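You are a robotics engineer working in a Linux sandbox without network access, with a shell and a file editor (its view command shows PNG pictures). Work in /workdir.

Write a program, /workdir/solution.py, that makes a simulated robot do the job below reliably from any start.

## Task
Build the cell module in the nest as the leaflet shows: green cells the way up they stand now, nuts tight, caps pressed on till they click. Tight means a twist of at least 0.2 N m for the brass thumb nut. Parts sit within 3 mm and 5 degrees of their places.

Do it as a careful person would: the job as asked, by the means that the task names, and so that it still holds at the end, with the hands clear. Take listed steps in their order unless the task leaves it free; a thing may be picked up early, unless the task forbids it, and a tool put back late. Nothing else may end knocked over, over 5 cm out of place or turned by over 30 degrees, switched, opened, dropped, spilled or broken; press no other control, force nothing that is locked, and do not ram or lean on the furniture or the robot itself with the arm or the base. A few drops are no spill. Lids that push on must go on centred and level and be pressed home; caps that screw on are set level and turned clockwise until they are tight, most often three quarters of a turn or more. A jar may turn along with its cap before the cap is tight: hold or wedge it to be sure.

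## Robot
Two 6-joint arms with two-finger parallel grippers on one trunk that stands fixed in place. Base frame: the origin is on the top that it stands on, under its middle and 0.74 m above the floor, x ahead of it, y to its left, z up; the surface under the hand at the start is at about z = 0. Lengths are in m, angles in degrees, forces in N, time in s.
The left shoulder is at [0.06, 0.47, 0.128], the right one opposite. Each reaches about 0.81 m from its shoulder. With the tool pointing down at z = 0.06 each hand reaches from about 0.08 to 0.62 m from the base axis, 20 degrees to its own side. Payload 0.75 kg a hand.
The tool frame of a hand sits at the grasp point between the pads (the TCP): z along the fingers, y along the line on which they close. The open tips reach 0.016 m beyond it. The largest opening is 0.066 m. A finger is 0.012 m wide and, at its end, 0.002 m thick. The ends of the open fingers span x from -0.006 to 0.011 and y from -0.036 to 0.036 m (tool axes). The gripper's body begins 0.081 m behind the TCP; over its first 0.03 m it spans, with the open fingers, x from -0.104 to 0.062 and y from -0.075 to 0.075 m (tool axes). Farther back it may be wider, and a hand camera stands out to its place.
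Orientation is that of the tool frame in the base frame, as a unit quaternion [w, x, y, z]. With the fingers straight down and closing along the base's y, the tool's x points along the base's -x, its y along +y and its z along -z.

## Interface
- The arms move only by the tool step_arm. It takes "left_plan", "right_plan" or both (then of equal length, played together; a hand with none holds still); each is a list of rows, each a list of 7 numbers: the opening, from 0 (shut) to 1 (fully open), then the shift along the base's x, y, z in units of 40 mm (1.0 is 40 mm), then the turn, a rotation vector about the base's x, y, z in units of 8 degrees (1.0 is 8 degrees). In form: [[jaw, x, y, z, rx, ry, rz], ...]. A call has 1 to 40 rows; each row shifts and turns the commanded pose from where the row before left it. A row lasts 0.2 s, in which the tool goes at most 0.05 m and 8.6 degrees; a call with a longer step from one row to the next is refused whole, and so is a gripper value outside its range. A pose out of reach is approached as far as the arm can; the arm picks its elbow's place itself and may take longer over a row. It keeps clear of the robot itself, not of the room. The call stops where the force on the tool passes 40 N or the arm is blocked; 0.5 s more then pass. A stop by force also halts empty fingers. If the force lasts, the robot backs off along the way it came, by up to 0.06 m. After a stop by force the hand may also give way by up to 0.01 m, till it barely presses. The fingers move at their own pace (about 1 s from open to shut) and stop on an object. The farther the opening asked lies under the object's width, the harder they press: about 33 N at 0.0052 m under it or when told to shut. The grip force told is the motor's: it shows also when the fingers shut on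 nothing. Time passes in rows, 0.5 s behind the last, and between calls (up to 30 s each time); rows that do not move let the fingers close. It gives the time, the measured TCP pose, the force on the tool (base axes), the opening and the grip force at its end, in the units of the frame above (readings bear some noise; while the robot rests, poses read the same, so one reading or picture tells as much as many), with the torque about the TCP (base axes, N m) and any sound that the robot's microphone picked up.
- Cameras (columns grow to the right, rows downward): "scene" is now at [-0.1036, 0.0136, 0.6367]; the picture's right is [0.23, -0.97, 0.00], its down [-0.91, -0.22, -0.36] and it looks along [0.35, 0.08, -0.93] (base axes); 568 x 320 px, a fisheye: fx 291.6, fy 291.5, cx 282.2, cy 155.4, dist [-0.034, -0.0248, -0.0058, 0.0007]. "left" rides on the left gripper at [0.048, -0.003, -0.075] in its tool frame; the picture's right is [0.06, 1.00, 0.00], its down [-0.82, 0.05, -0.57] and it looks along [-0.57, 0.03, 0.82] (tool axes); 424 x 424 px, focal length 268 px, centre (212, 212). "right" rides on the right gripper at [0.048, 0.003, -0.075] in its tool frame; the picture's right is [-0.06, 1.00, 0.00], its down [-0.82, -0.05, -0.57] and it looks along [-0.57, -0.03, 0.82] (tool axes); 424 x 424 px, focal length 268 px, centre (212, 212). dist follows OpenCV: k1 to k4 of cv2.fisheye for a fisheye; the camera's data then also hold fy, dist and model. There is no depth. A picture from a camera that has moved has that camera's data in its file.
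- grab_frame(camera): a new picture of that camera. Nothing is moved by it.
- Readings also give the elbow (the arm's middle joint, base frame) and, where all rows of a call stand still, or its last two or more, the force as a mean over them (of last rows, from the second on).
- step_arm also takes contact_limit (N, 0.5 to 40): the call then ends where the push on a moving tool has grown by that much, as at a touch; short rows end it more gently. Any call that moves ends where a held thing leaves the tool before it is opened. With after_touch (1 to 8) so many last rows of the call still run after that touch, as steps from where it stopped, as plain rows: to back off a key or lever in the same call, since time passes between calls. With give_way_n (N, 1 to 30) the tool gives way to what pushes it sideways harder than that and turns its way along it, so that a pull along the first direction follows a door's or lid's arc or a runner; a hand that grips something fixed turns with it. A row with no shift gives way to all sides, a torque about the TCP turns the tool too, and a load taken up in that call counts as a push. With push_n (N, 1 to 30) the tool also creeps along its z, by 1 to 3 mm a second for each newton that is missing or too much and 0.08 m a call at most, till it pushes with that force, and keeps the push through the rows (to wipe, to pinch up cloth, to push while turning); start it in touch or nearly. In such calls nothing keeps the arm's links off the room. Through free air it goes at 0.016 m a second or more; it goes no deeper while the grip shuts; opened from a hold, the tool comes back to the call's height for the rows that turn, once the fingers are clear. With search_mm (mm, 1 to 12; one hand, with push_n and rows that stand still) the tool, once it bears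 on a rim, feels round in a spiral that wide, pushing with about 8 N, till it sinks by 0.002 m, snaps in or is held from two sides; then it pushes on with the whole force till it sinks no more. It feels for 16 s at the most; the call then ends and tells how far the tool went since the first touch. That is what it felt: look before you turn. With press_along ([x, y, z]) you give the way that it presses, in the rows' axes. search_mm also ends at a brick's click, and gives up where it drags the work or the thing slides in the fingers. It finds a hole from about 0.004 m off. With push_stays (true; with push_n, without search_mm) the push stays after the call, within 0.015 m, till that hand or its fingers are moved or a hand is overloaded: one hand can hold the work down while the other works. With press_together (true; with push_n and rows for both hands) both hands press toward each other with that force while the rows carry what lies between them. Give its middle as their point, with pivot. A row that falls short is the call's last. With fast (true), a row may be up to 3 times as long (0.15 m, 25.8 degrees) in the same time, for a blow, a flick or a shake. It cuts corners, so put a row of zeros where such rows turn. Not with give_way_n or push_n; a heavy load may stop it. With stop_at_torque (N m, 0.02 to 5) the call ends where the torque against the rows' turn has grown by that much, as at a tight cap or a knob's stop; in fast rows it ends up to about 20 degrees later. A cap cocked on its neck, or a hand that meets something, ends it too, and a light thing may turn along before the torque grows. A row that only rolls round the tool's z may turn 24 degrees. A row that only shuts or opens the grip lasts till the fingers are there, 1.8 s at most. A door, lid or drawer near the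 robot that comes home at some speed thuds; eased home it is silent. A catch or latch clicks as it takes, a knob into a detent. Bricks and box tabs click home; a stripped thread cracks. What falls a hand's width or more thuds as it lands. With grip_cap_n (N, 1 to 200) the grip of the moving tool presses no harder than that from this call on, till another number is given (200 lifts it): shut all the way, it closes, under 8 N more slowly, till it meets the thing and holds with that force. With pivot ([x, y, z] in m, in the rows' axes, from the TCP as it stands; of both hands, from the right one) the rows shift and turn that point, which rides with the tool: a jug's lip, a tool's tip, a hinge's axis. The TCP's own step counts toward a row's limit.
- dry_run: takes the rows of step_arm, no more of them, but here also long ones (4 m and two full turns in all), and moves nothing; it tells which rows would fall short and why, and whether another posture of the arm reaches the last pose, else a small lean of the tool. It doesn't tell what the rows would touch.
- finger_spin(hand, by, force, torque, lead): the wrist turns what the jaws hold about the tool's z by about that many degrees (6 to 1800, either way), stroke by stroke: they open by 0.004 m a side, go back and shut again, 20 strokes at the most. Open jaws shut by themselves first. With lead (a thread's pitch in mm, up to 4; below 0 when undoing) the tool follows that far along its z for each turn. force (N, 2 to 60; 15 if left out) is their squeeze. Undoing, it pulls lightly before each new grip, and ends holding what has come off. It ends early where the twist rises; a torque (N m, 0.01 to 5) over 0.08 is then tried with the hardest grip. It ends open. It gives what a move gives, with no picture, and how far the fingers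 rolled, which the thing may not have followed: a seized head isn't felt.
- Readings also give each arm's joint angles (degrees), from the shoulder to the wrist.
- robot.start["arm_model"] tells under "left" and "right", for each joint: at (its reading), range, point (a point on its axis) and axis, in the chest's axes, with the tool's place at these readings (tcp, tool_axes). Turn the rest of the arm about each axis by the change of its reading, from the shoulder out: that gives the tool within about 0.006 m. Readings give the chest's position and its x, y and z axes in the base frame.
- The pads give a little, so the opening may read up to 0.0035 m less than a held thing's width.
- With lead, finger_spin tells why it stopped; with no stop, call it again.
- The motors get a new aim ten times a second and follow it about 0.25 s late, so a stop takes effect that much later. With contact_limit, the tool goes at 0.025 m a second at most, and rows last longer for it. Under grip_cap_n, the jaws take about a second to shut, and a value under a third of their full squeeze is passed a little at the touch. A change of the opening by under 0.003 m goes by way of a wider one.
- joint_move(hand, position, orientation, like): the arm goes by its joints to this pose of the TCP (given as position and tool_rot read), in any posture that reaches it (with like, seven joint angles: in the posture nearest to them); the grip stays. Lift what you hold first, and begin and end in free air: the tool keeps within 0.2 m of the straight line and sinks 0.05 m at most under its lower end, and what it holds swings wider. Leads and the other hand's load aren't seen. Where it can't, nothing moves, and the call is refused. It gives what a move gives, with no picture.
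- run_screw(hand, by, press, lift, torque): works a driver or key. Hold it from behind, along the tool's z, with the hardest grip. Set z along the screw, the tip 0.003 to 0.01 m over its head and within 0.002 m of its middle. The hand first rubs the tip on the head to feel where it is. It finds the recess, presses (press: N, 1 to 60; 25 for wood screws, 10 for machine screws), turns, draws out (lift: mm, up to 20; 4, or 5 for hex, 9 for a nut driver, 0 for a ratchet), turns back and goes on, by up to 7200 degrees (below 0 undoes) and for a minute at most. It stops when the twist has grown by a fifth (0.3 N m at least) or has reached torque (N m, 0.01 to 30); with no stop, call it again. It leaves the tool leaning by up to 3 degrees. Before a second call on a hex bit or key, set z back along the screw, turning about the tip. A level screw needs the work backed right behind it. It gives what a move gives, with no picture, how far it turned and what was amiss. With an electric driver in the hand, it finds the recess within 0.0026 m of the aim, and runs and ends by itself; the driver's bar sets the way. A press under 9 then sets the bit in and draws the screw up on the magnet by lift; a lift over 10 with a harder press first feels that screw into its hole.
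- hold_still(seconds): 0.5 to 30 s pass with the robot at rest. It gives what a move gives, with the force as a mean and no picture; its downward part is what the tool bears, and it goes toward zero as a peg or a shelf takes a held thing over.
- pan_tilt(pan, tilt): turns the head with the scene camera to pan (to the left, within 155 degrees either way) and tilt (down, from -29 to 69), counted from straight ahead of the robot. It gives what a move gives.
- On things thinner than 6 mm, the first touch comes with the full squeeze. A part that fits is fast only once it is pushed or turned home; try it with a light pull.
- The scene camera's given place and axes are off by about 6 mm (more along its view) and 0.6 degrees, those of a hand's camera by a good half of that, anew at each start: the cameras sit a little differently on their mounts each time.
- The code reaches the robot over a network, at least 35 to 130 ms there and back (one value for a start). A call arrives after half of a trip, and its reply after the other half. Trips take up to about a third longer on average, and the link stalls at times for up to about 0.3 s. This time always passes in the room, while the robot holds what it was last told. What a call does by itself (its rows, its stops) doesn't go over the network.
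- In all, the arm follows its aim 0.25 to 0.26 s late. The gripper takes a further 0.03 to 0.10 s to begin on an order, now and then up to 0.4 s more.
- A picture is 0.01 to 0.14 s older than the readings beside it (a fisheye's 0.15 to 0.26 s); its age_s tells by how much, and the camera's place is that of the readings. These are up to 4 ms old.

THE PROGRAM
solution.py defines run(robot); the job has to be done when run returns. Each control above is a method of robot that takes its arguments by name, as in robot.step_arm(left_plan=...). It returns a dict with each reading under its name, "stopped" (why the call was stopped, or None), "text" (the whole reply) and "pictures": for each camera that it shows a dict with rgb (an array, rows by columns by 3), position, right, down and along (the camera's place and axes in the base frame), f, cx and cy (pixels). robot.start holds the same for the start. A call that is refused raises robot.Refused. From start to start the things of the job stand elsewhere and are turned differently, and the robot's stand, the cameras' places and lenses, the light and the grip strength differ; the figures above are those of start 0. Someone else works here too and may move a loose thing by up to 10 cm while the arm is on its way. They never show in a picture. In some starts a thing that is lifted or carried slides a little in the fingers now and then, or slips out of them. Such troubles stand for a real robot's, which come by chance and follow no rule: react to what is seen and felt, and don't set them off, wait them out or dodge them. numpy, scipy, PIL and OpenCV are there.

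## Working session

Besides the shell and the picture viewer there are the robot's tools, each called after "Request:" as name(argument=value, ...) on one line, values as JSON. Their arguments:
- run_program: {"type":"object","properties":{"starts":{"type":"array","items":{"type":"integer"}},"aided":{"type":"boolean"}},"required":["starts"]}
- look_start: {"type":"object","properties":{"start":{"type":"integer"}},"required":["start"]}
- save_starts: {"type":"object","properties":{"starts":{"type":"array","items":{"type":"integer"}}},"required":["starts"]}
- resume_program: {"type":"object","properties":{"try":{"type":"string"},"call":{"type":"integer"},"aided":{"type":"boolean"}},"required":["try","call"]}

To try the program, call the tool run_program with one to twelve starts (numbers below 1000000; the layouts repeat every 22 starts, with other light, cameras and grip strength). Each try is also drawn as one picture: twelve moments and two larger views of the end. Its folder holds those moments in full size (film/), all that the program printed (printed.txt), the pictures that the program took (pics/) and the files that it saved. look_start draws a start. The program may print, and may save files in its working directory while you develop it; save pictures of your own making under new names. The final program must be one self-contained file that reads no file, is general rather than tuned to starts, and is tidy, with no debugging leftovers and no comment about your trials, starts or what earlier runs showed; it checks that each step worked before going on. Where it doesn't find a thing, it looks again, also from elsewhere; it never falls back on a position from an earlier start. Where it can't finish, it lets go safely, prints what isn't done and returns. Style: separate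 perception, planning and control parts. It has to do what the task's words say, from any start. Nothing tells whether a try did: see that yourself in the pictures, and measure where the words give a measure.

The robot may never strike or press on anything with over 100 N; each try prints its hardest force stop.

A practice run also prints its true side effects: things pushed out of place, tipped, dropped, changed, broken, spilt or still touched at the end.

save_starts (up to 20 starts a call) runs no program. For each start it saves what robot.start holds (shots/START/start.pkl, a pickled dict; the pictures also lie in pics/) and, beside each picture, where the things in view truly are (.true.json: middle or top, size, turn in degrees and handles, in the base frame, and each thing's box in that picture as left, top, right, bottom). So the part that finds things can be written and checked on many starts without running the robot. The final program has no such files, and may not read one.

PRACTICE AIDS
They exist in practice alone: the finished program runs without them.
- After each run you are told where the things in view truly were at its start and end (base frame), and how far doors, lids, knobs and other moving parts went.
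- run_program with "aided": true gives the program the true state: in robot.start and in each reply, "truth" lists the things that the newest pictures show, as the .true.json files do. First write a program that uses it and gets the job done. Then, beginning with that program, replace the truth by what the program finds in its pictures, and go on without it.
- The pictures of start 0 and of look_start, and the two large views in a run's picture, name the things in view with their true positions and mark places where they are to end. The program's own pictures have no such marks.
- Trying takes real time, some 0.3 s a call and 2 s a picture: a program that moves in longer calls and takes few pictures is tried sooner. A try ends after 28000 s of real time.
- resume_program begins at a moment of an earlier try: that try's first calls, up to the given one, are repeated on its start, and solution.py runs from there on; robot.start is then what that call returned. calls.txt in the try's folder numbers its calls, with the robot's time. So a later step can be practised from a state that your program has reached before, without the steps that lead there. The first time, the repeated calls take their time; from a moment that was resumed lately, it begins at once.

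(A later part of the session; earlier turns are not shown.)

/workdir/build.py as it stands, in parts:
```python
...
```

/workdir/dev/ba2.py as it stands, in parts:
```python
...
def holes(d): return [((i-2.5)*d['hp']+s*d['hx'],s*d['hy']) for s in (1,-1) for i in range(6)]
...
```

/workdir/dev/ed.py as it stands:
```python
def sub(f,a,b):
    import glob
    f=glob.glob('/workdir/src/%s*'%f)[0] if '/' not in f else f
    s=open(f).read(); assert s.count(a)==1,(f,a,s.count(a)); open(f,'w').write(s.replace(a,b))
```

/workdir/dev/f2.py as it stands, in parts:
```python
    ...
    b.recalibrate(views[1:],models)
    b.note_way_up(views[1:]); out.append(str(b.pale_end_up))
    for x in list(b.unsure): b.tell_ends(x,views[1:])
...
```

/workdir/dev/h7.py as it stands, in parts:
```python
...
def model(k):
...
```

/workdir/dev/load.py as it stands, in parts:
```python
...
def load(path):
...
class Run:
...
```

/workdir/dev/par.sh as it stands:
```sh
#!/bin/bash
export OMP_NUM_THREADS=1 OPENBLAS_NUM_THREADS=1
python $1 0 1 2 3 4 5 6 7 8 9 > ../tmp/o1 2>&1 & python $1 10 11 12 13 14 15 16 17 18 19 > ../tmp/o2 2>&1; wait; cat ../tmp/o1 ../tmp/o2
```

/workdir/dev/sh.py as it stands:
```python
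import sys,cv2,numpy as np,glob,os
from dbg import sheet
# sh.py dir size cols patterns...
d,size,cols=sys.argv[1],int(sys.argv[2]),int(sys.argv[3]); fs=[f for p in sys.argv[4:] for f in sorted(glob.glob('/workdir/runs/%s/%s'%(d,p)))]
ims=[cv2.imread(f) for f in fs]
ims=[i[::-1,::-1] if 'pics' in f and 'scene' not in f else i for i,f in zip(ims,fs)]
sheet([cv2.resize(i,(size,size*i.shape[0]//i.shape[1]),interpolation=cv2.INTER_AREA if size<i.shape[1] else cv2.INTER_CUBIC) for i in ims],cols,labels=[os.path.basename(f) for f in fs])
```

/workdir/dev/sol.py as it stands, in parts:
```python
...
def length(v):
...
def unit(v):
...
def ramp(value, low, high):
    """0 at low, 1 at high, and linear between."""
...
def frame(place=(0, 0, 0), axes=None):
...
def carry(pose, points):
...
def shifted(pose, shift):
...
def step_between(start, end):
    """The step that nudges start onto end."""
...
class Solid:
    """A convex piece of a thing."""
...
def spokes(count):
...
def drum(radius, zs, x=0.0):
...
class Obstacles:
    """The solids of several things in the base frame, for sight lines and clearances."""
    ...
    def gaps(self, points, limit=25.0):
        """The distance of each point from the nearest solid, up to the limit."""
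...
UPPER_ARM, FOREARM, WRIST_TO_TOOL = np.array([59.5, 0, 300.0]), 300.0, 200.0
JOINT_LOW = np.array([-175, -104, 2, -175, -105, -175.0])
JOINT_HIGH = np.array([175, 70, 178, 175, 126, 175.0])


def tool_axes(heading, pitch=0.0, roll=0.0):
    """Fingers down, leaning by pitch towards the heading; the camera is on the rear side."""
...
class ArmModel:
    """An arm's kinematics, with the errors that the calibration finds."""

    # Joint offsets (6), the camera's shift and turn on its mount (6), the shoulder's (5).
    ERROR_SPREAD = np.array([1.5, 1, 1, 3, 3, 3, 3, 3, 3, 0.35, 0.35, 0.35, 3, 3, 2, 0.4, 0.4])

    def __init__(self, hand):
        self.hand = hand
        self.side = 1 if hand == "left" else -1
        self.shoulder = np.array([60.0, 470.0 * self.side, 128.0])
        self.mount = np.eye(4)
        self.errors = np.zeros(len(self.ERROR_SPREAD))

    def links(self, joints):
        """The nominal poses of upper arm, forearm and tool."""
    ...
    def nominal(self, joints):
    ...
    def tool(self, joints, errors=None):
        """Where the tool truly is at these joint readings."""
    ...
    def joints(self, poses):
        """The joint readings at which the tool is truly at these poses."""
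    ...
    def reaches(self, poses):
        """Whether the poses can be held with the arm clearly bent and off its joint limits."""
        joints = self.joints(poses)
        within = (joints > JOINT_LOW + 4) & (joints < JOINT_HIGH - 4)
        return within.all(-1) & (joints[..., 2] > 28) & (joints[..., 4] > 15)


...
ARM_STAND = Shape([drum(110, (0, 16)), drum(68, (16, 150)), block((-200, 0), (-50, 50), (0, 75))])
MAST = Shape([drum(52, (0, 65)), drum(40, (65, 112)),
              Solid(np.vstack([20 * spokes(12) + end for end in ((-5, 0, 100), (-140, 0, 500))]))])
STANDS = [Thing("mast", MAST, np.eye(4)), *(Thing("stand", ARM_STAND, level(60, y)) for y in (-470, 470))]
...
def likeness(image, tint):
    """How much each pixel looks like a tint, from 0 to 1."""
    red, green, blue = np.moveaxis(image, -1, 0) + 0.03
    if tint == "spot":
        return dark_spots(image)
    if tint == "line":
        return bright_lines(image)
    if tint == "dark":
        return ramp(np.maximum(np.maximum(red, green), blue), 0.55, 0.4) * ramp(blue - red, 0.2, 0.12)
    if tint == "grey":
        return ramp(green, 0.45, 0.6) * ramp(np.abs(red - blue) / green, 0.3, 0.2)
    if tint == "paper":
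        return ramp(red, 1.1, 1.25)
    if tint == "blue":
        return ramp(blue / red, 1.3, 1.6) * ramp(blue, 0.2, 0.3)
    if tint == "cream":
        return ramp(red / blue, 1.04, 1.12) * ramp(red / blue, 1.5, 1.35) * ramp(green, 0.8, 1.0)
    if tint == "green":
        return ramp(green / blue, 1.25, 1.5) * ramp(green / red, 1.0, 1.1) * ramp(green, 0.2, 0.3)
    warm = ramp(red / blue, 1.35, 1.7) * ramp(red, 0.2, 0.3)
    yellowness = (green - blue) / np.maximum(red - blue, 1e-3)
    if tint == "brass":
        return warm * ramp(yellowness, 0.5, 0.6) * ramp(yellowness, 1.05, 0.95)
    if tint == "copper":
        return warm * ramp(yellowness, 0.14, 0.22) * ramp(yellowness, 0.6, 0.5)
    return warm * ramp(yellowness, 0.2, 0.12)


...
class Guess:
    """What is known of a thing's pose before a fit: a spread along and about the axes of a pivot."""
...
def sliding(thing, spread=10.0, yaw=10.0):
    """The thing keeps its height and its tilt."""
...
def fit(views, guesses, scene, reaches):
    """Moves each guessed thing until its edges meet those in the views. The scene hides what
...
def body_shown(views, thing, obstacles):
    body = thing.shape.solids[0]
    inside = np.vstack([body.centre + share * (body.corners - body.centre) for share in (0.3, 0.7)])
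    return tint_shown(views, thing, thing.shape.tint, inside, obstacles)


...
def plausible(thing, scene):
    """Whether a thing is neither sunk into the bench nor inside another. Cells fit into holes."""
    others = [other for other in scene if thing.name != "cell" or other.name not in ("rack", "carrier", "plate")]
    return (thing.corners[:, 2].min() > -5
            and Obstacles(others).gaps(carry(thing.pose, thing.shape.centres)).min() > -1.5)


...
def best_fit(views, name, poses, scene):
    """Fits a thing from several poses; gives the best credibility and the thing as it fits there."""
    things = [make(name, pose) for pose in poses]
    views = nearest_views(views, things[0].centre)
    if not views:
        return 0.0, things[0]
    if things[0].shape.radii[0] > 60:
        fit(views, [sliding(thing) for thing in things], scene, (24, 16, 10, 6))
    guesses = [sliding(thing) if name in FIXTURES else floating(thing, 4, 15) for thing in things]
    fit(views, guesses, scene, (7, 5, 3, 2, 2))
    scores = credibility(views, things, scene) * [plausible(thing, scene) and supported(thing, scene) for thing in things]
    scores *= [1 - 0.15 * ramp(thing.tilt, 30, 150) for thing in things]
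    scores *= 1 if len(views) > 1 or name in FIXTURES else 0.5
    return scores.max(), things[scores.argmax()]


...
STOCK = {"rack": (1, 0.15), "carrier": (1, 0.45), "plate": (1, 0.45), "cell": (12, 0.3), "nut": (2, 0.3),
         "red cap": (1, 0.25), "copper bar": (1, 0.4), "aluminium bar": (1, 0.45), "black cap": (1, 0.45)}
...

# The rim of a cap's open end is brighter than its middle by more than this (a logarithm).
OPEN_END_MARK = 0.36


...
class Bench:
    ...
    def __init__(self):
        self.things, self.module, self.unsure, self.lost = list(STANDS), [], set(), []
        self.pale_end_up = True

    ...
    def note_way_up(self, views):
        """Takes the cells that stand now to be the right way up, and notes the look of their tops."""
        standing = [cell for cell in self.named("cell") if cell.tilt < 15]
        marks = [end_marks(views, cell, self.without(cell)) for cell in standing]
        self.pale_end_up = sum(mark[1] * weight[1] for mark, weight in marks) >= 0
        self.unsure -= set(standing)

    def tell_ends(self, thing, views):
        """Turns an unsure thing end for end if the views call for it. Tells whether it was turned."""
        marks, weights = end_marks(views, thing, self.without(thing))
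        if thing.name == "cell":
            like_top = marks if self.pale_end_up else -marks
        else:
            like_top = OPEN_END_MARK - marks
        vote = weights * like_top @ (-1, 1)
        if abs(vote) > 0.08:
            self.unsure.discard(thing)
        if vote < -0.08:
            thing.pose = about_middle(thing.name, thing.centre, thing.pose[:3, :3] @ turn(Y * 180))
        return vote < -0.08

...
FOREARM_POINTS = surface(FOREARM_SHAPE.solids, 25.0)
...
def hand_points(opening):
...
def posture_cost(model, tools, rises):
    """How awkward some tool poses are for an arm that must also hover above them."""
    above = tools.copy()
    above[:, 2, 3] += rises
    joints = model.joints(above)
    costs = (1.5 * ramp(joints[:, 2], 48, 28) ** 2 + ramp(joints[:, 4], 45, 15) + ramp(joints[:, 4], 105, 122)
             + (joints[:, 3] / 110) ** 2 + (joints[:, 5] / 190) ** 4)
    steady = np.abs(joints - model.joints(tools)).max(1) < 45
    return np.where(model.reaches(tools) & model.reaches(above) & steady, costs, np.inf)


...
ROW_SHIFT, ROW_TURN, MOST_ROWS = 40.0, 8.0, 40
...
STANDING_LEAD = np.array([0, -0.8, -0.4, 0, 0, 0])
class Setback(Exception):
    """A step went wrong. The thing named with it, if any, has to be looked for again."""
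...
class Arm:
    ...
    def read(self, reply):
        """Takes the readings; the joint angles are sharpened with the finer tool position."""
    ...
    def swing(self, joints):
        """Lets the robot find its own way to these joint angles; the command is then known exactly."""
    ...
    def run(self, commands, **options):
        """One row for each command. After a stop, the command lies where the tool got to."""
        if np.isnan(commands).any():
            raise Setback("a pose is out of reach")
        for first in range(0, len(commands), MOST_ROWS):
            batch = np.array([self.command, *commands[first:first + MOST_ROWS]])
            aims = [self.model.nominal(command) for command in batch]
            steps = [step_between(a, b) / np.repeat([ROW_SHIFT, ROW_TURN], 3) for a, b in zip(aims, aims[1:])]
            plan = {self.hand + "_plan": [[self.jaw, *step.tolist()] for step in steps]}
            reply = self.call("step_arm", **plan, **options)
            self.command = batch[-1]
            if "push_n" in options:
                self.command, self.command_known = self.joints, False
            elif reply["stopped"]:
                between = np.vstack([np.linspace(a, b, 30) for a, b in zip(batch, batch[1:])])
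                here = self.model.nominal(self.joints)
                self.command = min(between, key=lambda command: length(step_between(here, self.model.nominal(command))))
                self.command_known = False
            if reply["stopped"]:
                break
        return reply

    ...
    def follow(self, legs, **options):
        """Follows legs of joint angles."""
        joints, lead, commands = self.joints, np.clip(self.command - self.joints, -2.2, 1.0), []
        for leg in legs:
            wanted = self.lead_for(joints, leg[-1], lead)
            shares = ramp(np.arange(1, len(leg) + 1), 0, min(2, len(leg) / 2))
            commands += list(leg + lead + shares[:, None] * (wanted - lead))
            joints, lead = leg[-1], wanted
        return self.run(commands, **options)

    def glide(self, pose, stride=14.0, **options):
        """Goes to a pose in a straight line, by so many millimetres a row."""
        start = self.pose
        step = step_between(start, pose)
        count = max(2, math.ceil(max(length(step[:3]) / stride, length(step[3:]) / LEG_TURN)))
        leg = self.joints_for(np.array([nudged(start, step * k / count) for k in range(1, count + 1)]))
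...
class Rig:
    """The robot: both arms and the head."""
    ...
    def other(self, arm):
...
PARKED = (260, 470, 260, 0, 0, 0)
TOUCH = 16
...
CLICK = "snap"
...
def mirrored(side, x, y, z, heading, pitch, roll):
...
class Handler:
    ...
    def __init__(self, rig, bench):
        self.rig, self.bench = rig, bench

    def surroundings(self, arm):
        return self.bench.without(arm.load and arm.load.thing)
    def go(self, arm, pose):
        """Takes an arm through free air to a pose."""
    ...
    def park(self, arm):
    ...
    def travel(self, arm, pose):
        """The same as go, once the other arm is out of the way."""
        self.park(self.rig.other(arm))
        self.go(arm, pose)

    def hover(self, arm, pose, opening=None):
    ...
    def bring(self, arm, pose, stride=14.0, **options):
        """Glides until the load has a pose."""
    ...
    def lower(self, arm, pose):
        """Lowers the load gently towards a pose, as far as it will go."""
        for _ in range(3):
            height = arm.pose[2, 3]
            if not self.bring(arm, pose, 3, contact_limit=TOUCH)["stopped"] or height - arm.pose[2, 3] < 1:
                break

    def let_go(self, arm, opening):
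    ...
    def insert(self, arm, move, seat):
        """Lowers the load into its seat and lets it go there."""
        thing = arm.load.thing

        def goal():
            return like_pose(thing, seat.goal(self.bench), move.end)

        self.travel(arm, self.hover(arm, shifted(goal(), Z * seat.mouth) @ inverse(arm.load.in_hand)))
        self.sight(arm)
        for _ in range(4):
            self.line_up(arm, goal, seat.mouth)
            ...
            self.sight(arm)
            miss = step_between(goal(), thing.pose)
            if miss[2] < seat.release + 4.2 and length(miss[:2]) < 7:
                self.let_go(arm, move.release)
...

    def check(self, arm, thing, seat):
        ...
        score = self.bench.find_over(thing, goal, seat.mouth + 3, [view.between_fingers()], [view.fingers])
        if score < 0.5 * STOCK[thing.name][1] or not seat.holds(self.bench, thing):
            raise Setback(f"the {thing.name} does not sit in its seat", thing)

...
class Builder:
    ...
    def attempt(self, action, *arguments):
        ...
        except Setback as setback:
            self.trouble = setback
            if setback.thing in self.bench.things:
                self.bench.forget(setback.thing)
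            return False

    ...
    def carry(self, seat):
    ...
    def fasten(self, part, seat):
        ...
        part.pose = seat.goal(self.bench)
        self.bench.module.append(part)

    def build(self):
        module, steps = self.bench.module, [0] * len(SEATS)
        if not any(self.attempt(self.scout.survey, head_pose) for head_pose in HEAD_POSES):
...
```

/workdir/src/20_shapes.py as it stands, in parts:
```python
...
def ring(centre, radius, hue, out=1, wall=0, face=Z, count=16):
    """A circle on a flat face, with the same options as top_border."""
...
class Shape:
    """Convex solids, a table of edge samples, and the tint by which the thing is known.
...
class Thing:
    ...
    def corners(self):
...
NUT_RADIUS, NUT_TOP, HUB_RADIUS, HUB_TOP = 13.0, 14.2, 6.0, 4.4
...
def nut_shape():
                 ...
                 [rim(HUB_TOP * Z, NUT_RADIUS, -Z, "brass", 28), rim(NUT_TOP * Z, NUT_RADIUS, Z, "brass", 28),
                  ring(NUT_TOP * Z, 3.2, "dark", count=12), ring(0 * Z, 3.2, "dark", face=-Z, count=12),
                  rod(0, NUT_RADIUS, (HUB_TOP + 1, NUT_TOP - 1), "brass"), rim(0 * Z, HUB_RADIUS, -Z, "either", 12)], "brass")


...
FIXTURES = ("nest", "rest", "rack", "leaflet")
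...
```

View /workdir/tmp/m.png

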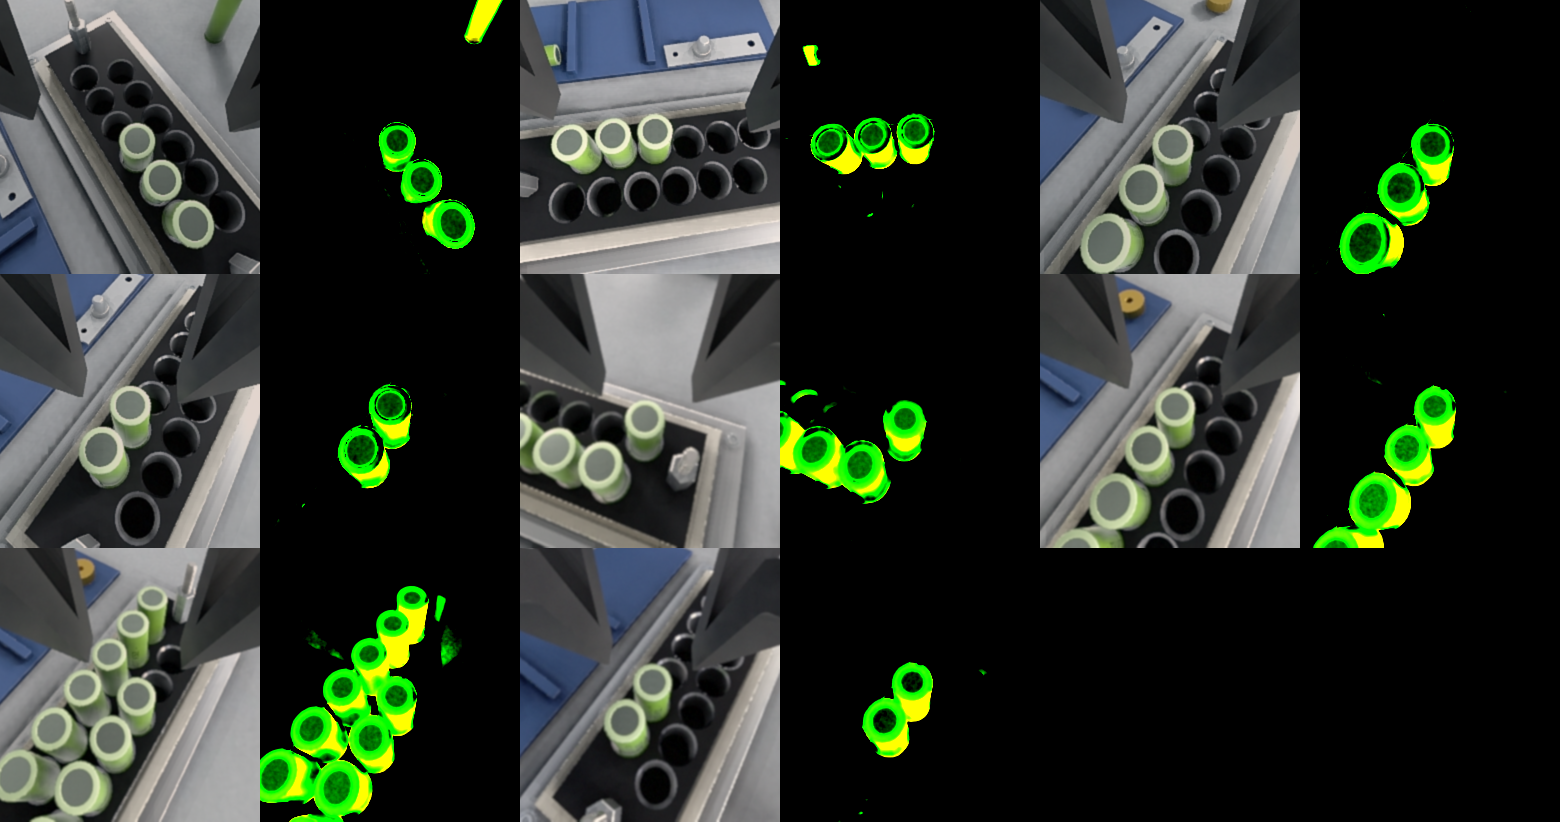

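```bash
cd /workdir && awk -F'[][]' '$2>=384 && $2<=396' runs/022_start35/log.txt | cut -c1-230 | head -14; cd dev; python - <<'E'
from load import *
R=Run('022_start35')
for n in range(386,397):
    name,k,r=R.rec[n]
    if 'clock' in r:
        h='left' if 'left_plan' in k else 'right'
        p=np.array(k.get(h+'_plan',[[0]*7])); print(n,name,h,len(p),p[0,0].round(2),(p[:,1:4].sum(0)*40).round(1),(p[:,4:].sum(0)*8).round(1),np.array(r[h+'_position'])*1000,r[h+'_width'],r[h+'_wrist_force'],r[h+'_joint angles'],r['stopped'])
rec=[]
with open(R.dir+'/rec.pkl','rb') as f:
    while True:
        try: rec.append(pickle.load(f))
        except EOFError: break
x=[r for r in rec if isinstance(r[2],str)][0]; print({k:np.array(v)[:3] for k,v in x[1].items()})
E
python sh.py 022_start35 500 3 'o0366*' 'o0387*' 'film/*11*'; ls ../runs/022_start35/film
```

```text
[384]   over cell 0.27 [-0.69 -0.12  1.98 -0.65 -0.03  0.  ] side 0.9 up 2.0 ptp 0.2 slack [0.05 0.32 1.64]
[384] CHECKPOINT 11 cell t=0 cpu 100
[384] CHECKPOINT 12 cell t=0 cpu 100
[384] PLAN cell right cost 9.54 via [102.  -37.5   0. ] [  0.   0. -15.] [198.9 175.   10. ] [ 17.6 -89.7  17.3] lean 38 52 grip [ 9.5  0.  63.1] [   0.  -127.5    0. ] open 32 32
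[386]   >> step_arm ('', ["right hand out of reach, approached as far as the arm can: row 37 (row 37: the arm would meet the robot's body; short by 0.027 m and 2.0 degrees)"])
[387]   confirm cell True 0.76 [ 0.38 -0.76  0.27 -0.64  1.64 -0.94]
[392]     shut 0.0 [  1.8 -18.9  -0.1]
[395]     shut 0.2 [  0.6 -12.4  -0.5]
[396] SETBACK the fingers missed the cell
[396]   FORGET cell [199.3 174.2  10.3] [ 16.5 -88.   16.7]
[396] CHECKPOINT 12 cell t=538 cpu 103
[396] REFUSED step_arm row 1 steps farther than a row can; nothing moved
[396] SETBACK the robot refused a move (row 1 steps farther than a row can; nothing moved)
[396] CHECKPOINT 12 cell t=538 cpu 104
386 step_arm right 37 0.64 [-146.   620.7 -193.4] [  6.  -36.4  24.1] [117.3 155.8  92.4] 0.0422 [-1.9, 4.8, 4.9] [95.3, 50.2, 0.0, 45.0, -37.5, 71.2, 79.1] None
388 step_arm right 3 0.49 [18.5  4.5 -1.8] [-1.5  1.7 -1.1] [136.9 158.1  85.9] 0.0321 [1.9, -25.7, -1.0] [93.1, 53.4, 0.0, 39.3, -35.3, 74.2, 75.7] None
389 step_arm right 3 0.49 [ -0.3  -0.4 -24.7] [-0.2 -0.2  0.1] [136.6 159.3  66.5] 0.0321 [-0.2, -0.1, 3.9] [93.1, 54.4, 0.0, 41.0, -35.7, 72.0, 77.3] None
390 step_arm right 5 0.49 [ -0.9   0.1 -19.1] [-0.   0.   0.1] [136.  159.4  48.2] 0.0321 [0.1, 3.7, 4.1] [93.1, 55.0, 0.0, 43.4, -36.2, 69.4, 79.3] None
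391 step_arm right 3 0.49 [0.2 1.2 0.7] [ 0.  -0.2  0.1] [136.5 159.1  46.1] 0.0321 [-0.1, -8.7, 2.5] [93.1, 55.1, 0.0, 43.5, -36.4, 69.3, 79.4] None
392 step_arm right 1 0.0 [0. 0. 0.] [0. 0. 0.] [136.3 158.9  43. ] 0.0 [1.8, -18.9, -0.1] [93.1, 55.4, 0.0, 43.5, -36.3, 69.3, 79.0] None
393 step_arm right 1 0.49 [0. 0. 0.] [0. 0. 0.] [136.3 159.   43. ] 0.0322 [0.6, -8.2, 1.3] [93.1, 55.5, 0.0, 43.5, -36.3, 69.3, 79.1] None
394 step_arm right 2 0.49 [-0.8  0.   1.8] [-0.   0.2  0. ] [136.1 158.8  42.9] 0.0322 [0.5, -13.7, -0.2] [93.1, 55.5, 0.0, 43.4, -36.2, 69.4, 79.1] None
395 step_arm right 1 0.0 [0. 0. 0.] [0. 0. 0.] [136.1 158.9  43. ] 0.0002 [0.6, -12.4, -0.5] [93.1, 55.5, 0.0, 43.4, -36.2, 69.4, 79.1] None
396 step_arm right 1 0.49 [0. 0. 0.] [0. 0. 0.] [136.1 159.   43. ] 0.032 [1.2, -12.6, 0.6] [93.1, 55.5, 0.0, 43.4, -36.2, 69.4, 79.1] None
{'right_plan': array([[ 0.49, -0.01,  0.12,  1.5 ,  0.65,  0.04,  0.01],
       [ 0.49, -0.  ,  0.03,  1.1 ,  0.5 ,  0.03, -0.  ],
       [ 0.49,  0.  , -0.02,  0.68,  0.31,  0.02, -0.  ]])}
00_0s.png
01_22s.png
02_44s.png
03_67s.png
04_123s.png
05_158s.png
06_190s.png
07_241s.png
08_301s.png
09_373s.png
10_461s.png
11_550s.png
```

View /workdir/tmp/m.png

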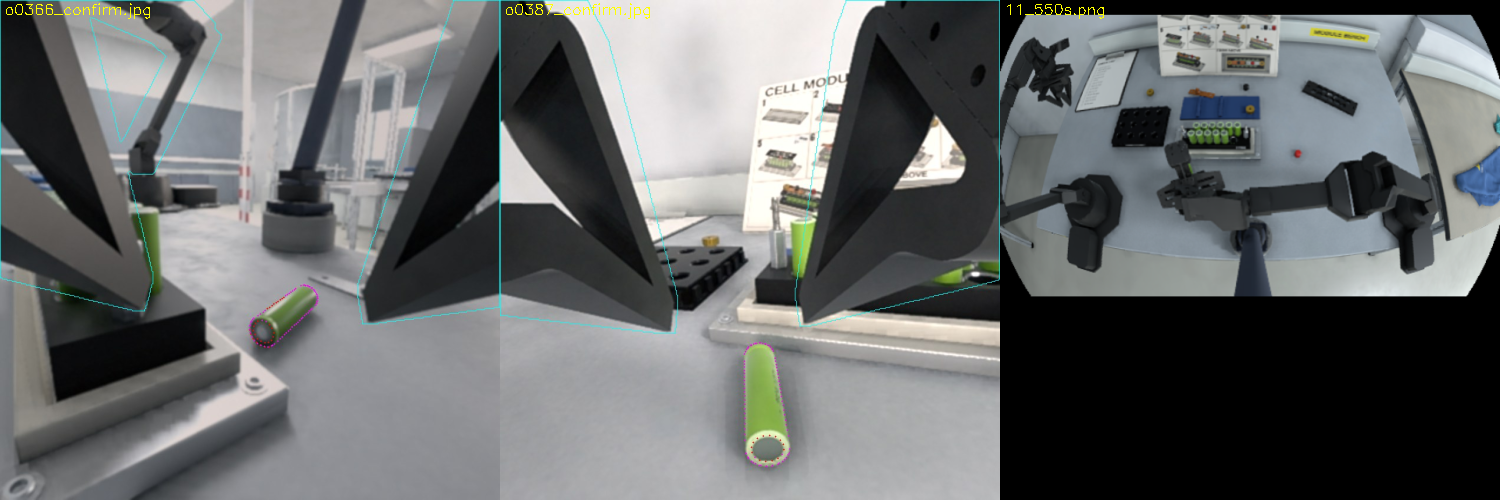

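```bash
cd /workdir && cat > dev/probe.py <<'E'
import pickle
def run(robot):
    rig=Rig(robot); out=[]; rng=np.random.default_rng(1)
    for arm in rig.arms: arm.swing(arm.model.joints(mirrored(arm.model.side,*PARKED)))
    for arm in rig.arms:
        n=0; side=arm.model.side
        while n<260:
            near=n%4==3
            p=(rng.uniform(0,330),side*(rng.uniform(200,560) if near else rng.uniform(-230,120)),rng.uniform(15,260))
            pose=frame(p,tool_axes(rng.uniform(0,360),rng.uniform(-65,65),rng.uniform(-10,10)))
            if not arm.model.reaches(pose): continue
            j=arm.model.joints(pose); _,fore,tool=arm.model.links(j)
            pts=np.vstack([carry(fore,FOREARM_POINTS),carry(tool,hand_points(66))])
            g=Obstacles(STANDS).gaps(pts,90).min()
            if not -10<g<70: continue
            n+=1
            rows=[arm.command+(j-arm.command)*k for k in np.linspace(0,1,7)]; a=[arm.model.nominal(c) for c in rows]
            plan=[[1,*(step_between(x,y)/np.repeat([40,8],3)).tolist()] for x,y in zip(a,a[1:])]
            try: t=robot.dry_run(**{arm.hand+'_plan':plan})['text']
            except robot.Refused as e: t='REF '+str(e)
            out.append((arm.hand,j,g,t))
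    pickle.dump(out,open('probe.pkl','wb')); print(len(out))
E
cat > /tmp/mk.py <<'E'
s=open('/workdir/dev/sol.py').read()+open('/workdir/dev/probe.py').read(); open('/workdir/solution.py','w').write(s)
E
python build.py lib && python /tmp/mk.py
```

```text
(no output)
```

Request:
run_program(starts=[0])

```text
start 0: the program ran to its end; ended at 62 s after 522 calls; force stops 0; side effects: none; picture: runs/023_start0/film.png
truly, at the start (base frame, m): black cell carrier middle [0.093, -0.21, 0.042], turned 77.0 degrees; green battery cell middle [0.562, 0.168, 0.033], turned 51.0 degrees; green battery cell middle [0.473, 0.251, 0.033], turned 120.0 degrees; green battery cell middle [0.124, 0.194, 0.033], turned 103.0 degrees; green battery cell middle [0.46, 0.194, 0.033], turned -31.0 degrees; green battery cell middle [0.254, 0.252, 0.033], turned 150.0 degrees; green battery cell middle [0.294, 0.361, 0.033], turned 69.0 degrees; green battery cell middle [0.506, 0.172, 0.033], turned 167.0 degrees; green battery cell middle [0.177, 0.201, 0.033], turned -159.0 degrees; green battery cell middle [0.112, 0.243, 0.033], turned -80.0 degrees; green battery cell middle [0.279, 0.412, 0.033], turned 82.0 degrees; green battery cell middle [0.212, -0.04, 0.033], turned 7.0 degrees; green battery cell middle [0.138, 0.095, 0.033], turned 58.0 degrees; black top plate middle [0.398, -0.355, 0.009], turned 76.0 degrees; aluminium busbar middle [0.341, -0.331, 0.016], turned 6.0 degrees; copper busbar middle [0.387, 0.039, 0.022], turned 94.0 degrees
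truly, at the end (base frame, m): black cell carrier middle [0.093, -0.21, 0.042], turned 77.0 degrees; green battery cell middle [0.562, 0.168, 0.033], turned 51.0 degrees; green battery cell middle [0.473, 0.251, 0.033], turned 120.0 degrees; green battery cell middle [0.124, 0.194, 0.033], turned 103.0 degrees; green battery cell middle [0.46, 0.194, 0.033], turned -31.0 degrees; green battery cell middle [0.254, 0.252, 0.033], turned 150.0 degrees; green battery cell middle [0.294, 0.361, 0.033], turned 69.0 degrees; green battery cell middle [0.506, 0.172, 0.033], turned 167.0 degrees; green battery cell middle [0.177, 0.201, 0.033], turned -159.0 degrees; green battery cell middle [0.112, 0.243, 0.033], turned -80.0 degrees; green battery cell middle [0.279, 0.412, 0.033], turned 82.0 degrees; green battery cell middle [0.212, -0.04, 0.033], turned 7.0 degrees; green battery cell middle [0.138, 0.095, 0.033], turned 58.0 degrees; black top plate middle [0.398, -0.355, 0.009], turned 76.0 degrees; aluminium busbar middle [0.341, -0.331, 0.016], turned 6.0 degrees; copper busbar middle [0.387, 0.039, 0.022], turned 94.0 degrees
520
```

```bash
cd /workdir/dev && cat > pr.py <<'E'
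from load import *
import collections,re
D=pickle.load(open('../runs/023_start0/probe.pkl','rb'))
print(collections.Counter(re.sub(r'[\d.]+','#',t)[:150] for *_,t in D).most_common(8))
def seg(a,b,c,d):
    s=np.linspace(0,1,40)[:,None]; return length((a+s*(b-a))[:,None]-(c+s*(d-c))[None]).min()
rows=[]
for h,j,g,t in D:
    m=ArmModel(h); up,fore,tool=m.links(j); last=re.findall(r'row 6[^;]*',t); body=any('body' in x for x in last)
    el=fore[:3,3]; wr=tool[:3,3]-200*tool[:3,2]; A,B=np.array([-5,0,100.]),np.array([-140,0,500.])
    gf=Obstacles(STANDS[:1]).gaps(carry(fore,FOREARM_POINTS),200).min(); gh=Obstacles(STANDS[:1]).gaps(carry(tool,hand_points(66)),200).min(); gs=Obstacles(STANDS[1:]).gaps(carry(tool,hand_points(66)),200).min()
    rows.append((body,seg(el,wr,A,B),seg(wr,tool[:3,3],A,B),gf,gh,gs,re.findall(r'short by ([\d.]+)',last[0])[0] if body else 0,h,*tool[:3,3]))
for key,lab in ((3,'forearm-mast'),(4,'hand-mast'),(5,'hand-stand')):
    sel=[r for r in rows if r[key]==min(r[3:6])]
    print(lab,' '.join('%d%s'%(r[key],'*%d'%(1000*float(r[6])) if r[0] else '') for r in sorted(sel,key=lambda r:r[key])))
m=ArmModel('right'); j=np.array([95.3,50.2,45.0,-37.5,71.2,79.1]); up,fore,tool=m.links(j); print(Obstacles(STANDS[:1]).gaps(carry(fore,FOREARM_POINTS),200).min(),Obstacles(STANDS[:1]).gaps(carry(tool,hand_points(42)),200).min(),fore[:3,3],tool[:3,3]-200*tool[:3,2])
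E
python pr.py
```

```text
[('every row is in reach', 484), ("right hand would fall short: row # (row #: the arm would meet the robot's body; short by # m and # degrees; no clear posture reaches the last pose fro", 16), ("left hand would fall short: row # (row #: the arm would meet the robot's body; short by # m and # degrees; no clear posture reaches the last pose from", 12), ("left hand would fall short: row #, # (row #: the arm would meet the robot's body; short by # m and # degrees; no clear posture reaches the last pose f", 3), ("right hand would fall short: row #, # (row #: the arm would meet the robot's body; short by # m and # degrees; no clear posture reaches the last pose ", 3), ("left hand would fall short: row # (row #: the arm would meet the robot's body; short by # m and # degrees; another posture of the arm reaches the last", 2)]Traceback (most recent call last):
  File "/workdir/dev/pr.py", line 12, in <module>
    rows.append((body,seg(el,wr,A,B),seg(wr,tool[:3,3],A,B),gf,gh,gs,re.findall(r'short by ([\d.]+)',last[0])[0] if body else 0,h,*tool[:3,3]))
                                                                     ~~~~~~~~~~~~~~~~~~~~~~~~~~~~~~~~~~~~~~~~^^^
IndexError: list index out of range
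```

```bash
cd /workdir/dev && sed -i "s/last=re.findall(r'row 6\[^;\]\*',t); body=any('body' in x for x in last)/last=[t]; body='body' in t/" pr.py && python pr.py | tail -4
```

```text
forearm-mast -9*12 -8*101 -8*77 -6 -4 -4 -3*8 7 8 8 10 11 14 19 23 25 26 31 32 34 36 38 51 55 56 60 61 62
hand-mast -9*58 -9 -8 -8*21 -8*10 -7 -7*4 -7*10 -7 -7 -6*15 -6 -6 -6*18 -6 -6 -6 -5 -5*9 -5*8 -5 -5 -5*12 -4 -4 -3 -3 -3 -3 -3 -3 -3*14 -3 -3*12 -3*7 -2 -2 -2 -1*11 0 0 0 0 0 0 0*5 0 0 1 1 1 1*5 1 2 2 2 2 2 2 3 3 4 4 4 4 4 4 5 5 5 5 6 6 6 6 6 6 7 7 8 9 9 9 9 10 10 10 10 10 12 12 12 12 13 13 13 13 13 13 14 14 14 14 15 15 15 15 15 15 15 16 16 16 17 17 17 17 18 19 19 19 19 20 21 21 22 22 22 23 23 23 24 24 24 24 24 24 24 24 24 25 25 25 26 26 26 27 27 27 27 27 27 28 28 28 28 29 29 29 30 30 30 31 31 31 31 31 31 31 32 32 32 32 32 32 32 32 32 32 33 33 33 34 34 34 35 35 35 35 35 35 35 35 35 36 36 36 37 37 37 38 38 38 38 38 38 38 38 39 39 39 39 39 39 39 39 39 40 40 40 40 40 40 40 40 40 40 41 41 41 41 41 42 42 42 42 42 42 43 43 43 43 43 43 44 44 44 45 45 45 45 45 45 46 46 46 46 46 46 46 47 48 48 48 48 48 49 49 49 49 49 49 49 49 49 50 50 50 50 51 51 51 51 51 52 52 52 53 53 53 53 54 54 54 54 54 55 55 55 55 56 56 56 56 56 56 57 57 57 57 58 58 58 58 58 58 59 59 59 59 59 59 59 59 60 60 60 60 60 60 61 62 62 62 62 62 63 63 63 63 63 63 63 64 64 64 64 64 64 64 65 65 65 65 65 65 66 67 67 67 68 68 68 68 68 68 69 69 69 69
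hand-stand -8*45 -8*6 -7 -7*39 -6*30 -6*6 -6*11 -6 -5*24 -4 -3 -3 0*10 0 0*10 1*7 1 2*15 4*30 5*11 5 6 7*27 8 9 9 10 12 14 15 16*11 16 20 20 20 20 21 21 22*39 23 25 25 26 26 29 30 30 30 31 31 33 33 33 33 34 34 35 35 36 37 37 38 38 39 40 41 41 41 41 42 43 44 45 45 46 46 47 48 48 48 48 48 49 49 50 50 53 53 53 53 53 53 54 54 55 55 57 57 57 57 58 58 58 59 60 60 61 61 61 62 62 63 63 64 64 64 64 66 66 66 66 67 68 69
-2 23 [  35.19 -202.58  274.32] [  7.59  94.91 247.13]
```

```bash
cd /workdir && cp -r src bak/src_03 && cd dev && python - <<'E'
from ed import sub
sub('30','return ramp(green / blue, 1.25, 1.5) * ramp(green / red, 1.0, 1.1) * ramp(green, 0.2, 0.3)','return ramp(green / blue, 1.08, 1.18) * ramp(green / red, 1.0, 1.04) * ramp(green, 0.2, 0.3)')
sub('35','for share in (0.3, 0.7)])','for share in (0.35, 0.8)])')
sub('35','''    fit(views, guesses, scene, (7, 5, 3, 2, 2))
''','''    fit(views, guesses, scene, (7, 5, 3, 2))
    for thing in things:
        thing.pose = shifted(thing.pose, -Z * min(0, thing.corners[:, 2].min() + 0.5))
    fit(views, [sliding(thing) if name in FIXTURES else Guess(thing, (3, 3, 0.05, 0.3, 0.3, 3)) for thing in things], scene, (3, 2))
''')
sub('35','''    """Whether a thing is neither sunk into the bench nor inside another. Cells fit into holes."""''','''    """Whether a thing is not inside another. Cells fit into holes."""''')
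sub('35','''    return (thing.corners[:, 2].min() > -5
            and Obstacles(others).gaps(carry(thing.pose, thing.shape.centres)).min() > -1.5)''','''    return Obstacles(others).gaps(carry(thing.pose, thing.shape.centres)).min() > -1.5''')
sub('40','''# The rim of a cap's open end is brighter than its middle by more than this (a logarithm).
OPEN_END_MARK = 0.36
''','''# The rim of a cap's open end, and of a cell's flat end, is brighter than the middle of that end
# by more than this (a logarithm).
OPEN_END_MARK, FLAT_END_MARK = 0.36, -0.15
''')
sub('40','''        self.pale_end_up = sum(mark[1] * weight[1] for mark, weight in marks) >= 0''','''        self.flat_end_up = sum((mark[1] - FLAT_END_MARK) * weight[1] for mark, weight in marks) >= 0''')
sub('40','self.pale_end_up = True','self.flat_end_up = True')
sub('40','like_top = marks if self.pale_end_up else -marks','like_top = marks - FLAT_END_MARK if self.flat_end_up else FLAT_END_MARK - marks')
sub('20','ring(NUT_TOP * Z, 3.2, "dark", count=12), ring(0 * Z, 3.2, "dark", face=-Z, count=12),','ring(NUT_TOP * Z, 3.4, "dark", count=12), ring(0 * Z, 3.4, "dark", face=-Z, count=12),')
# reach
sub('25','''        """Whether the poses can be held with the arm clearly bent and off its joint limits."""
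        joints = self.joints(poses)
        within = (joints > JOINT_LOW + 4) & (joints < JOINT_HIGH - 4)
        return within.all(-1) & (joints[..., 2] > 28) & (joints[..., 4] > 15)
''','''        """Whether the poses can be held with the arm clearly bent, off its joint limits and
        clear of the mast."""
        joints = self.joints(poses)
        within = (joints > JOINT_LOW + 4) & (joints < JOINT_HIGH - 4)
        return within.all(-1) & (joints[..., 2] > 28) & (joints[..., 4] > 15) & (self.mast_gap(joints) > 82)

    def mast_gap(self, joints):
        """How far the forearm's axis stays from the mast's."""
        swing, lean, bend = np.radians(np.moveaxis(joints[..., :3, None], -2, 0))
        outward = np.cos(swing) * X - self.side * np.sin(swing) * Y
        upper, fore = lean + math.atan2(UPPER_ARM[0], UPPER_ARM[2]), lean + bend
        elbow = self.shoulder + length(UPPER_ARM) * (np.sin(upper) * outward + np.cos(upper) * Z)
        points = elbow + np.multiply.outer(np.linspace(60, FOREARM + 20, 7), np.sin(fore) * outward + np.cos(fore) * Z)
        return length(np.cross(points - MAST_ENDS[0], unit(MAST_ENDS[1] - MAST_ENDS[0]))).min(0)
''')
sub('25','''JOINT_HIGH = np.array([175, 70, 178, 175, 126, 175.0])
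''','''JOINT_HIGH = np.array([175, 70, 178, 175, 126, 175.0])
MAST_ENDS = np.array([(-5, 0, 100), (-140, 0, 500.0)])
''')
sub('25','''MAST = Shape([drum(52, (0, 65)), drum(40, (65, 112)),
              Solid(np.vstack([20 * spokes(12) + end for end in ((-5, 0, 100), (-140, 0, 500))]))])''','''MAST = Shape([drum(52, (0, 65)), drum(40, (65, 112)), Solid(np.vstack([20 * spokes(12) + end for end in MAST_ENDS]))])''')
sub('25','''    """An arm's kinematics, with the errors that the calibration finds."""''','''    """An arm's kinematics, with the errors that the calibration finds, and with the tool poses
    that plans should shun because something has just gone wrong there."""''')
sub('25','''        self.mount = np.eye(4)
''','''        self.mount, self.shunned = np.eye(4), []
''')
sub('45','''    steady = np.abs(joints - model.joints(tools)).max(1) < 45
''','''    for pose in model.shunned:
        alike = np.einsum("nij,ij->n", tools[:, :3, :3], pose[:3, :3]) > 1 + 2 * math.cos(math.radians(25))
        costs += 2.5 * (alike & (length(tools[:, :2, 3] - pose[:2, 3]) < 50))
    steady = np.abs(joints - model.joints(tools)).max(1) < 45
''')
# control
sub('50','''            self.command = batch[-1]
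            if "push_n" in options:
''','''            self.command = batch[-1]
            if "out of reach" in reply["text"]:
                self.command, self.command_known = self.joints + STANDING_LEAD, False
                raise Setback("the arm fell short")
            if "push_n" in options:
''')
sub('50','''            joints, lead = leg[-1], wanted
        return self.run(commands, **options)
''','''            joints, lead = leg[-1], wanted
        rows = [self.command]
        for command in commands:
            step = step_between(self.model.nominal(rows[-1]), self.model.nominal(command))
            count = np.nanmax([1, length(step[:3]) / (1.15 * ROW_SHIFT), length(step[3:]) / ROW_TURN])
            rows += list(np.linspace(rows[-1], command, math.ceil(count) + 1)[1:])
        return self.run(rows[1:], **options)
''')
sub('60','''        self.rig, self.bench = rig, bench

''','''        self.rig, self.bench, self.aim = rig, bench, None

    def shun_last_aim(self):
        if self.aim:
            model, pose = self.aim
            model.shunned.append(pose)
        self.aim = None

''')
sub('60','''        self.park(self.rig.other(arm))
        self.go(arm, pose)''','''        self.park(self.rig.other(arm))
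        self.aim = arm.model, pose
        self.go(arm, pose)''')
sub('60','''        for _ in range(3):
            height = arm.pose[2, 3]
            if not self.bring(arm, pose, 3, contact_limit=TOUCH)["stopped"] or height - arm.pose[2, 3] < 1:
                break
''','''        for again in range(4):
            height = arm.pose[2, 3]
            self.bring(arm, pose, 3, contact_limit=TOUCH)
            if arm.load.thing.pose[2, 3] < pose[2, 3] + 3 or (again and height - arm.pose[2, 3] < 1):
                break
''')
sub('60','''            if miss[2] < seat.release + 4.2 and length(miss[:2]) < 7:''','''            if CLICK in self.rig.heard or (miss[2] < seat.release + 4.2 and length(miss[:2]) < 7):''')
sub('60','if score < 0.5 * STOCK[thing.name][1] or not','if score < 0.27 or not')
sub('70','''            self.trouble = setback
''','''            self.trouble = setback
            self.handler.shun_last_aim()
''')
sub('70','''        self.bench.module.append(part)
''','''        self.bench.module.append(part)
        for model in self.rig.models:
            model.shunned.clear()
''')
sub('/workdir/dev/f2.py','pale_end_up','flat_end_up')
E
cd .. && python build.py lib && cd dev && python h8.py | grep -v -E "held|over:" ; bash par.sh f2.py
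```

```text
carrier 0.74(0.79 1.00 -0) 0.76(0.80 0.92 0) 0.80(0.86 0.98 -0) 0.76(0.81 0.92 -2)
cell 0.74(0.82 0.83 2) 0.86(0.95 0.74 1) 0.89(0.98 0.87 1) 0.73(0.82 0.86 0) 0.77(0.86 0.86 1) 0.84(0.95 0.78 0) 0.76(0.84 0.81 1) 0.84(0.96 1.00 3) 0.65(0.72 0.80 1) 0.71(0.80 0.85 1) 0.72(0.80 0.88 1) 0.69(0.78 0.87 1) 0.82(0.91 0.80 1) 0.75(0.83 0.79 1) 0.82(0.92 0.86 1) 0.75(0.84 0.79 1) 0.79(0.87 0.79 2) 0.71(0.78 0.79 3) 0.78(0.87 0.82 1) 0.76(0.84 0.80 3) 0.75(0.83 0.88 2) 0.76(0.83 0.82 2) 0.74(0.81 0.80 2) 0.74(0.81 0.77 1) 0.69(0.76 0.78 2) 0.70(0.78 0.78 2) 0.75(0.84 0.86 2) 0.71(0.80 0.84 1) 0.68(0.77 0.88 1) 0.70(0.76 0.79 1) 0.72(0.80 0.98 3) 0.67(0.74 0.77 2) 0.70(0.77 0.78 2) 0.71(0.79 0.88 2) 0.84(0.93 0.84 2) 0.77(0.96 0.63 1) 0.69(0.90 0.60 1) 0.73(0.85 0.67 1)
plate 0.65(0.90 0.57 2) 0.64(0.89 0.57 2)
copper bar 0.69(0.76 1.00 3) 0.73(0.79 1.00 -0)
aluminium bar 0.41(0.83 0.93 3) 0.58(0.86 1.00 2)
nut 0.54(0.65 0.98 9) 0.74(0.89 0.98 10) 0.50(0.60 1.00 10) 0.23(0.30 0.95 12) 0.75(0.93 1.00 8)
black cap 0.48(0.63 0.91 5) 0.31(0.41 0.87 3)
red cap 0.76(1.00 1.00 5) 0.71(1.00 1.00 4)

0 43s cal 0.93; True; rack 0.44; carr 0.81; plat 0.86; cell 0.64; nut 0.69; red  0.73; copp 0.86 t9; alum 0.80 t8; blac 0.77
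1 38s cal 0.85; True; rack 0.42; carr 0.93; plat 0.86; cell 0.65; nut 0.74; red  0.69; copp 0.88; alum 0.83 t9; blac 0.71
2 40s cal 0.91; True; rack 0.45; carr 0.82; plat 0.81; cell 0.74; nut 0.69; red  0.70 t9; copp 0.82; alum 0.82; blac 0.80
3 41s cal 0.82; True; rack 0.40; carr 0.85; plat 0.89; cell 0.47; nut 0.76; red  0.71; copp 0.85; alum 0.87 t12; blac 0.81
4 46s cal 0.90; True; rack 0.38; carr 0.88; plat 0.96; cell 0.65; nut 0.76; red  0.64; copp 0.72 t12; alum 0.89; blac 0.85 t89
5 43s cal 0.96; True; rack 0.37; carr 0.81; plat 0.64; cell 0.60; nut 0.63; red  0.57; copp 0.78 t8; alum 0.54 t11; blac 0.55
6 47s cal 0.96; True; rack 0.41; carr 0.82; plat 0.88; cell 0.54; nut 0.71; red  0.75; copp 0.76; alum 0.86 t7; blac 0.69 t86
7 47s cal 0.82; True; rack 0.38; carr 0.82; plat 0.89; cell 0.49 ERR13; nut 0.67; red  0.71; copp 0.57 t51; alum 0.74 t10; blac 0.81
8 41s cal 0.87; True; rack 0.47; carr 0.75; plat 0.90; cell 0.49; nut 0.66; red  0.61; copp 0.84 t26; alum 0.69; blac 0.83
9 44s cal 0.82; True; rack 0.43; carr 0.78; plat 0.76; cell 0.57; nut 0.74; red  0.67; copp 0.82 t7; alum 0.78; blac 0.76
10 50s cal 0.87; True; rack 0.45; carr 0.73; plat 0.81; cell 0.63; nut 0.54; red  0.65; copp 0.81 t7; alum 0.71; blac 0.82
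11 40s cal 0.99; True; rack 0.53; carr 0.78; plat 0.85; cell 0.57; nut 0.71; red  0.57; copp 0.82 t13; alum 0.82; blac 0.77
12 39s cal 0.90; True; rack 0.44; carr 0.91; plat 0.77; cell 0.51; nut 0.77; red  0.65; copp 0.83 t19; alum 0.84; blac 0.76
13 44s cal 0.92; True; rack 0.52; carr 0.91; plat 0.96; cell 0.69; nut 0.65; red  0.73; copp 0.81 t14; alum 0.82; blac 0.78
14 43s cal 0.93; True; rack 0.42; carr 0.75; plat 0.75; cell 0.66; nut 0.68; red  0.72 t140; copp 0.82 t22; alum 0.82; blac 0.70
15 47s cal 0.72; True; rack 0.45; carr 0.78; plat 0.87; cell 0.55; nut 0.81; red  0.83; copp 0.81 t37; alum 0.86; blac 0.63
16 44s cal 0.92; True; rack 0.58; carr 0.87; plat 0.88; cell 0.71; nut 0.74; red  0.71; copp 0.82 t12; alum 0.85; blac 0.87
17 44s cal 0.89; True; rack 0.59; carr 0.85; plat 0.88; cell 0.67; nut 0.67; red  0.64; copp 0.82; alum 0.72 t110; blac 0.70
18 39s cal 0.89; True; rack 0.36; carr 0.86; plat 0.91; cell 0.33 ERR16; nut 0.76; red  0.72; copp 0.85; alum 0.85; blac 0.77
19 40s cal 0.71; True; rack 0.37; carr 0.68; plat 0.72; cell 0.48; nut 0.54; red  0.81; copp 0.87; alum 0.66; blac 0.75
```

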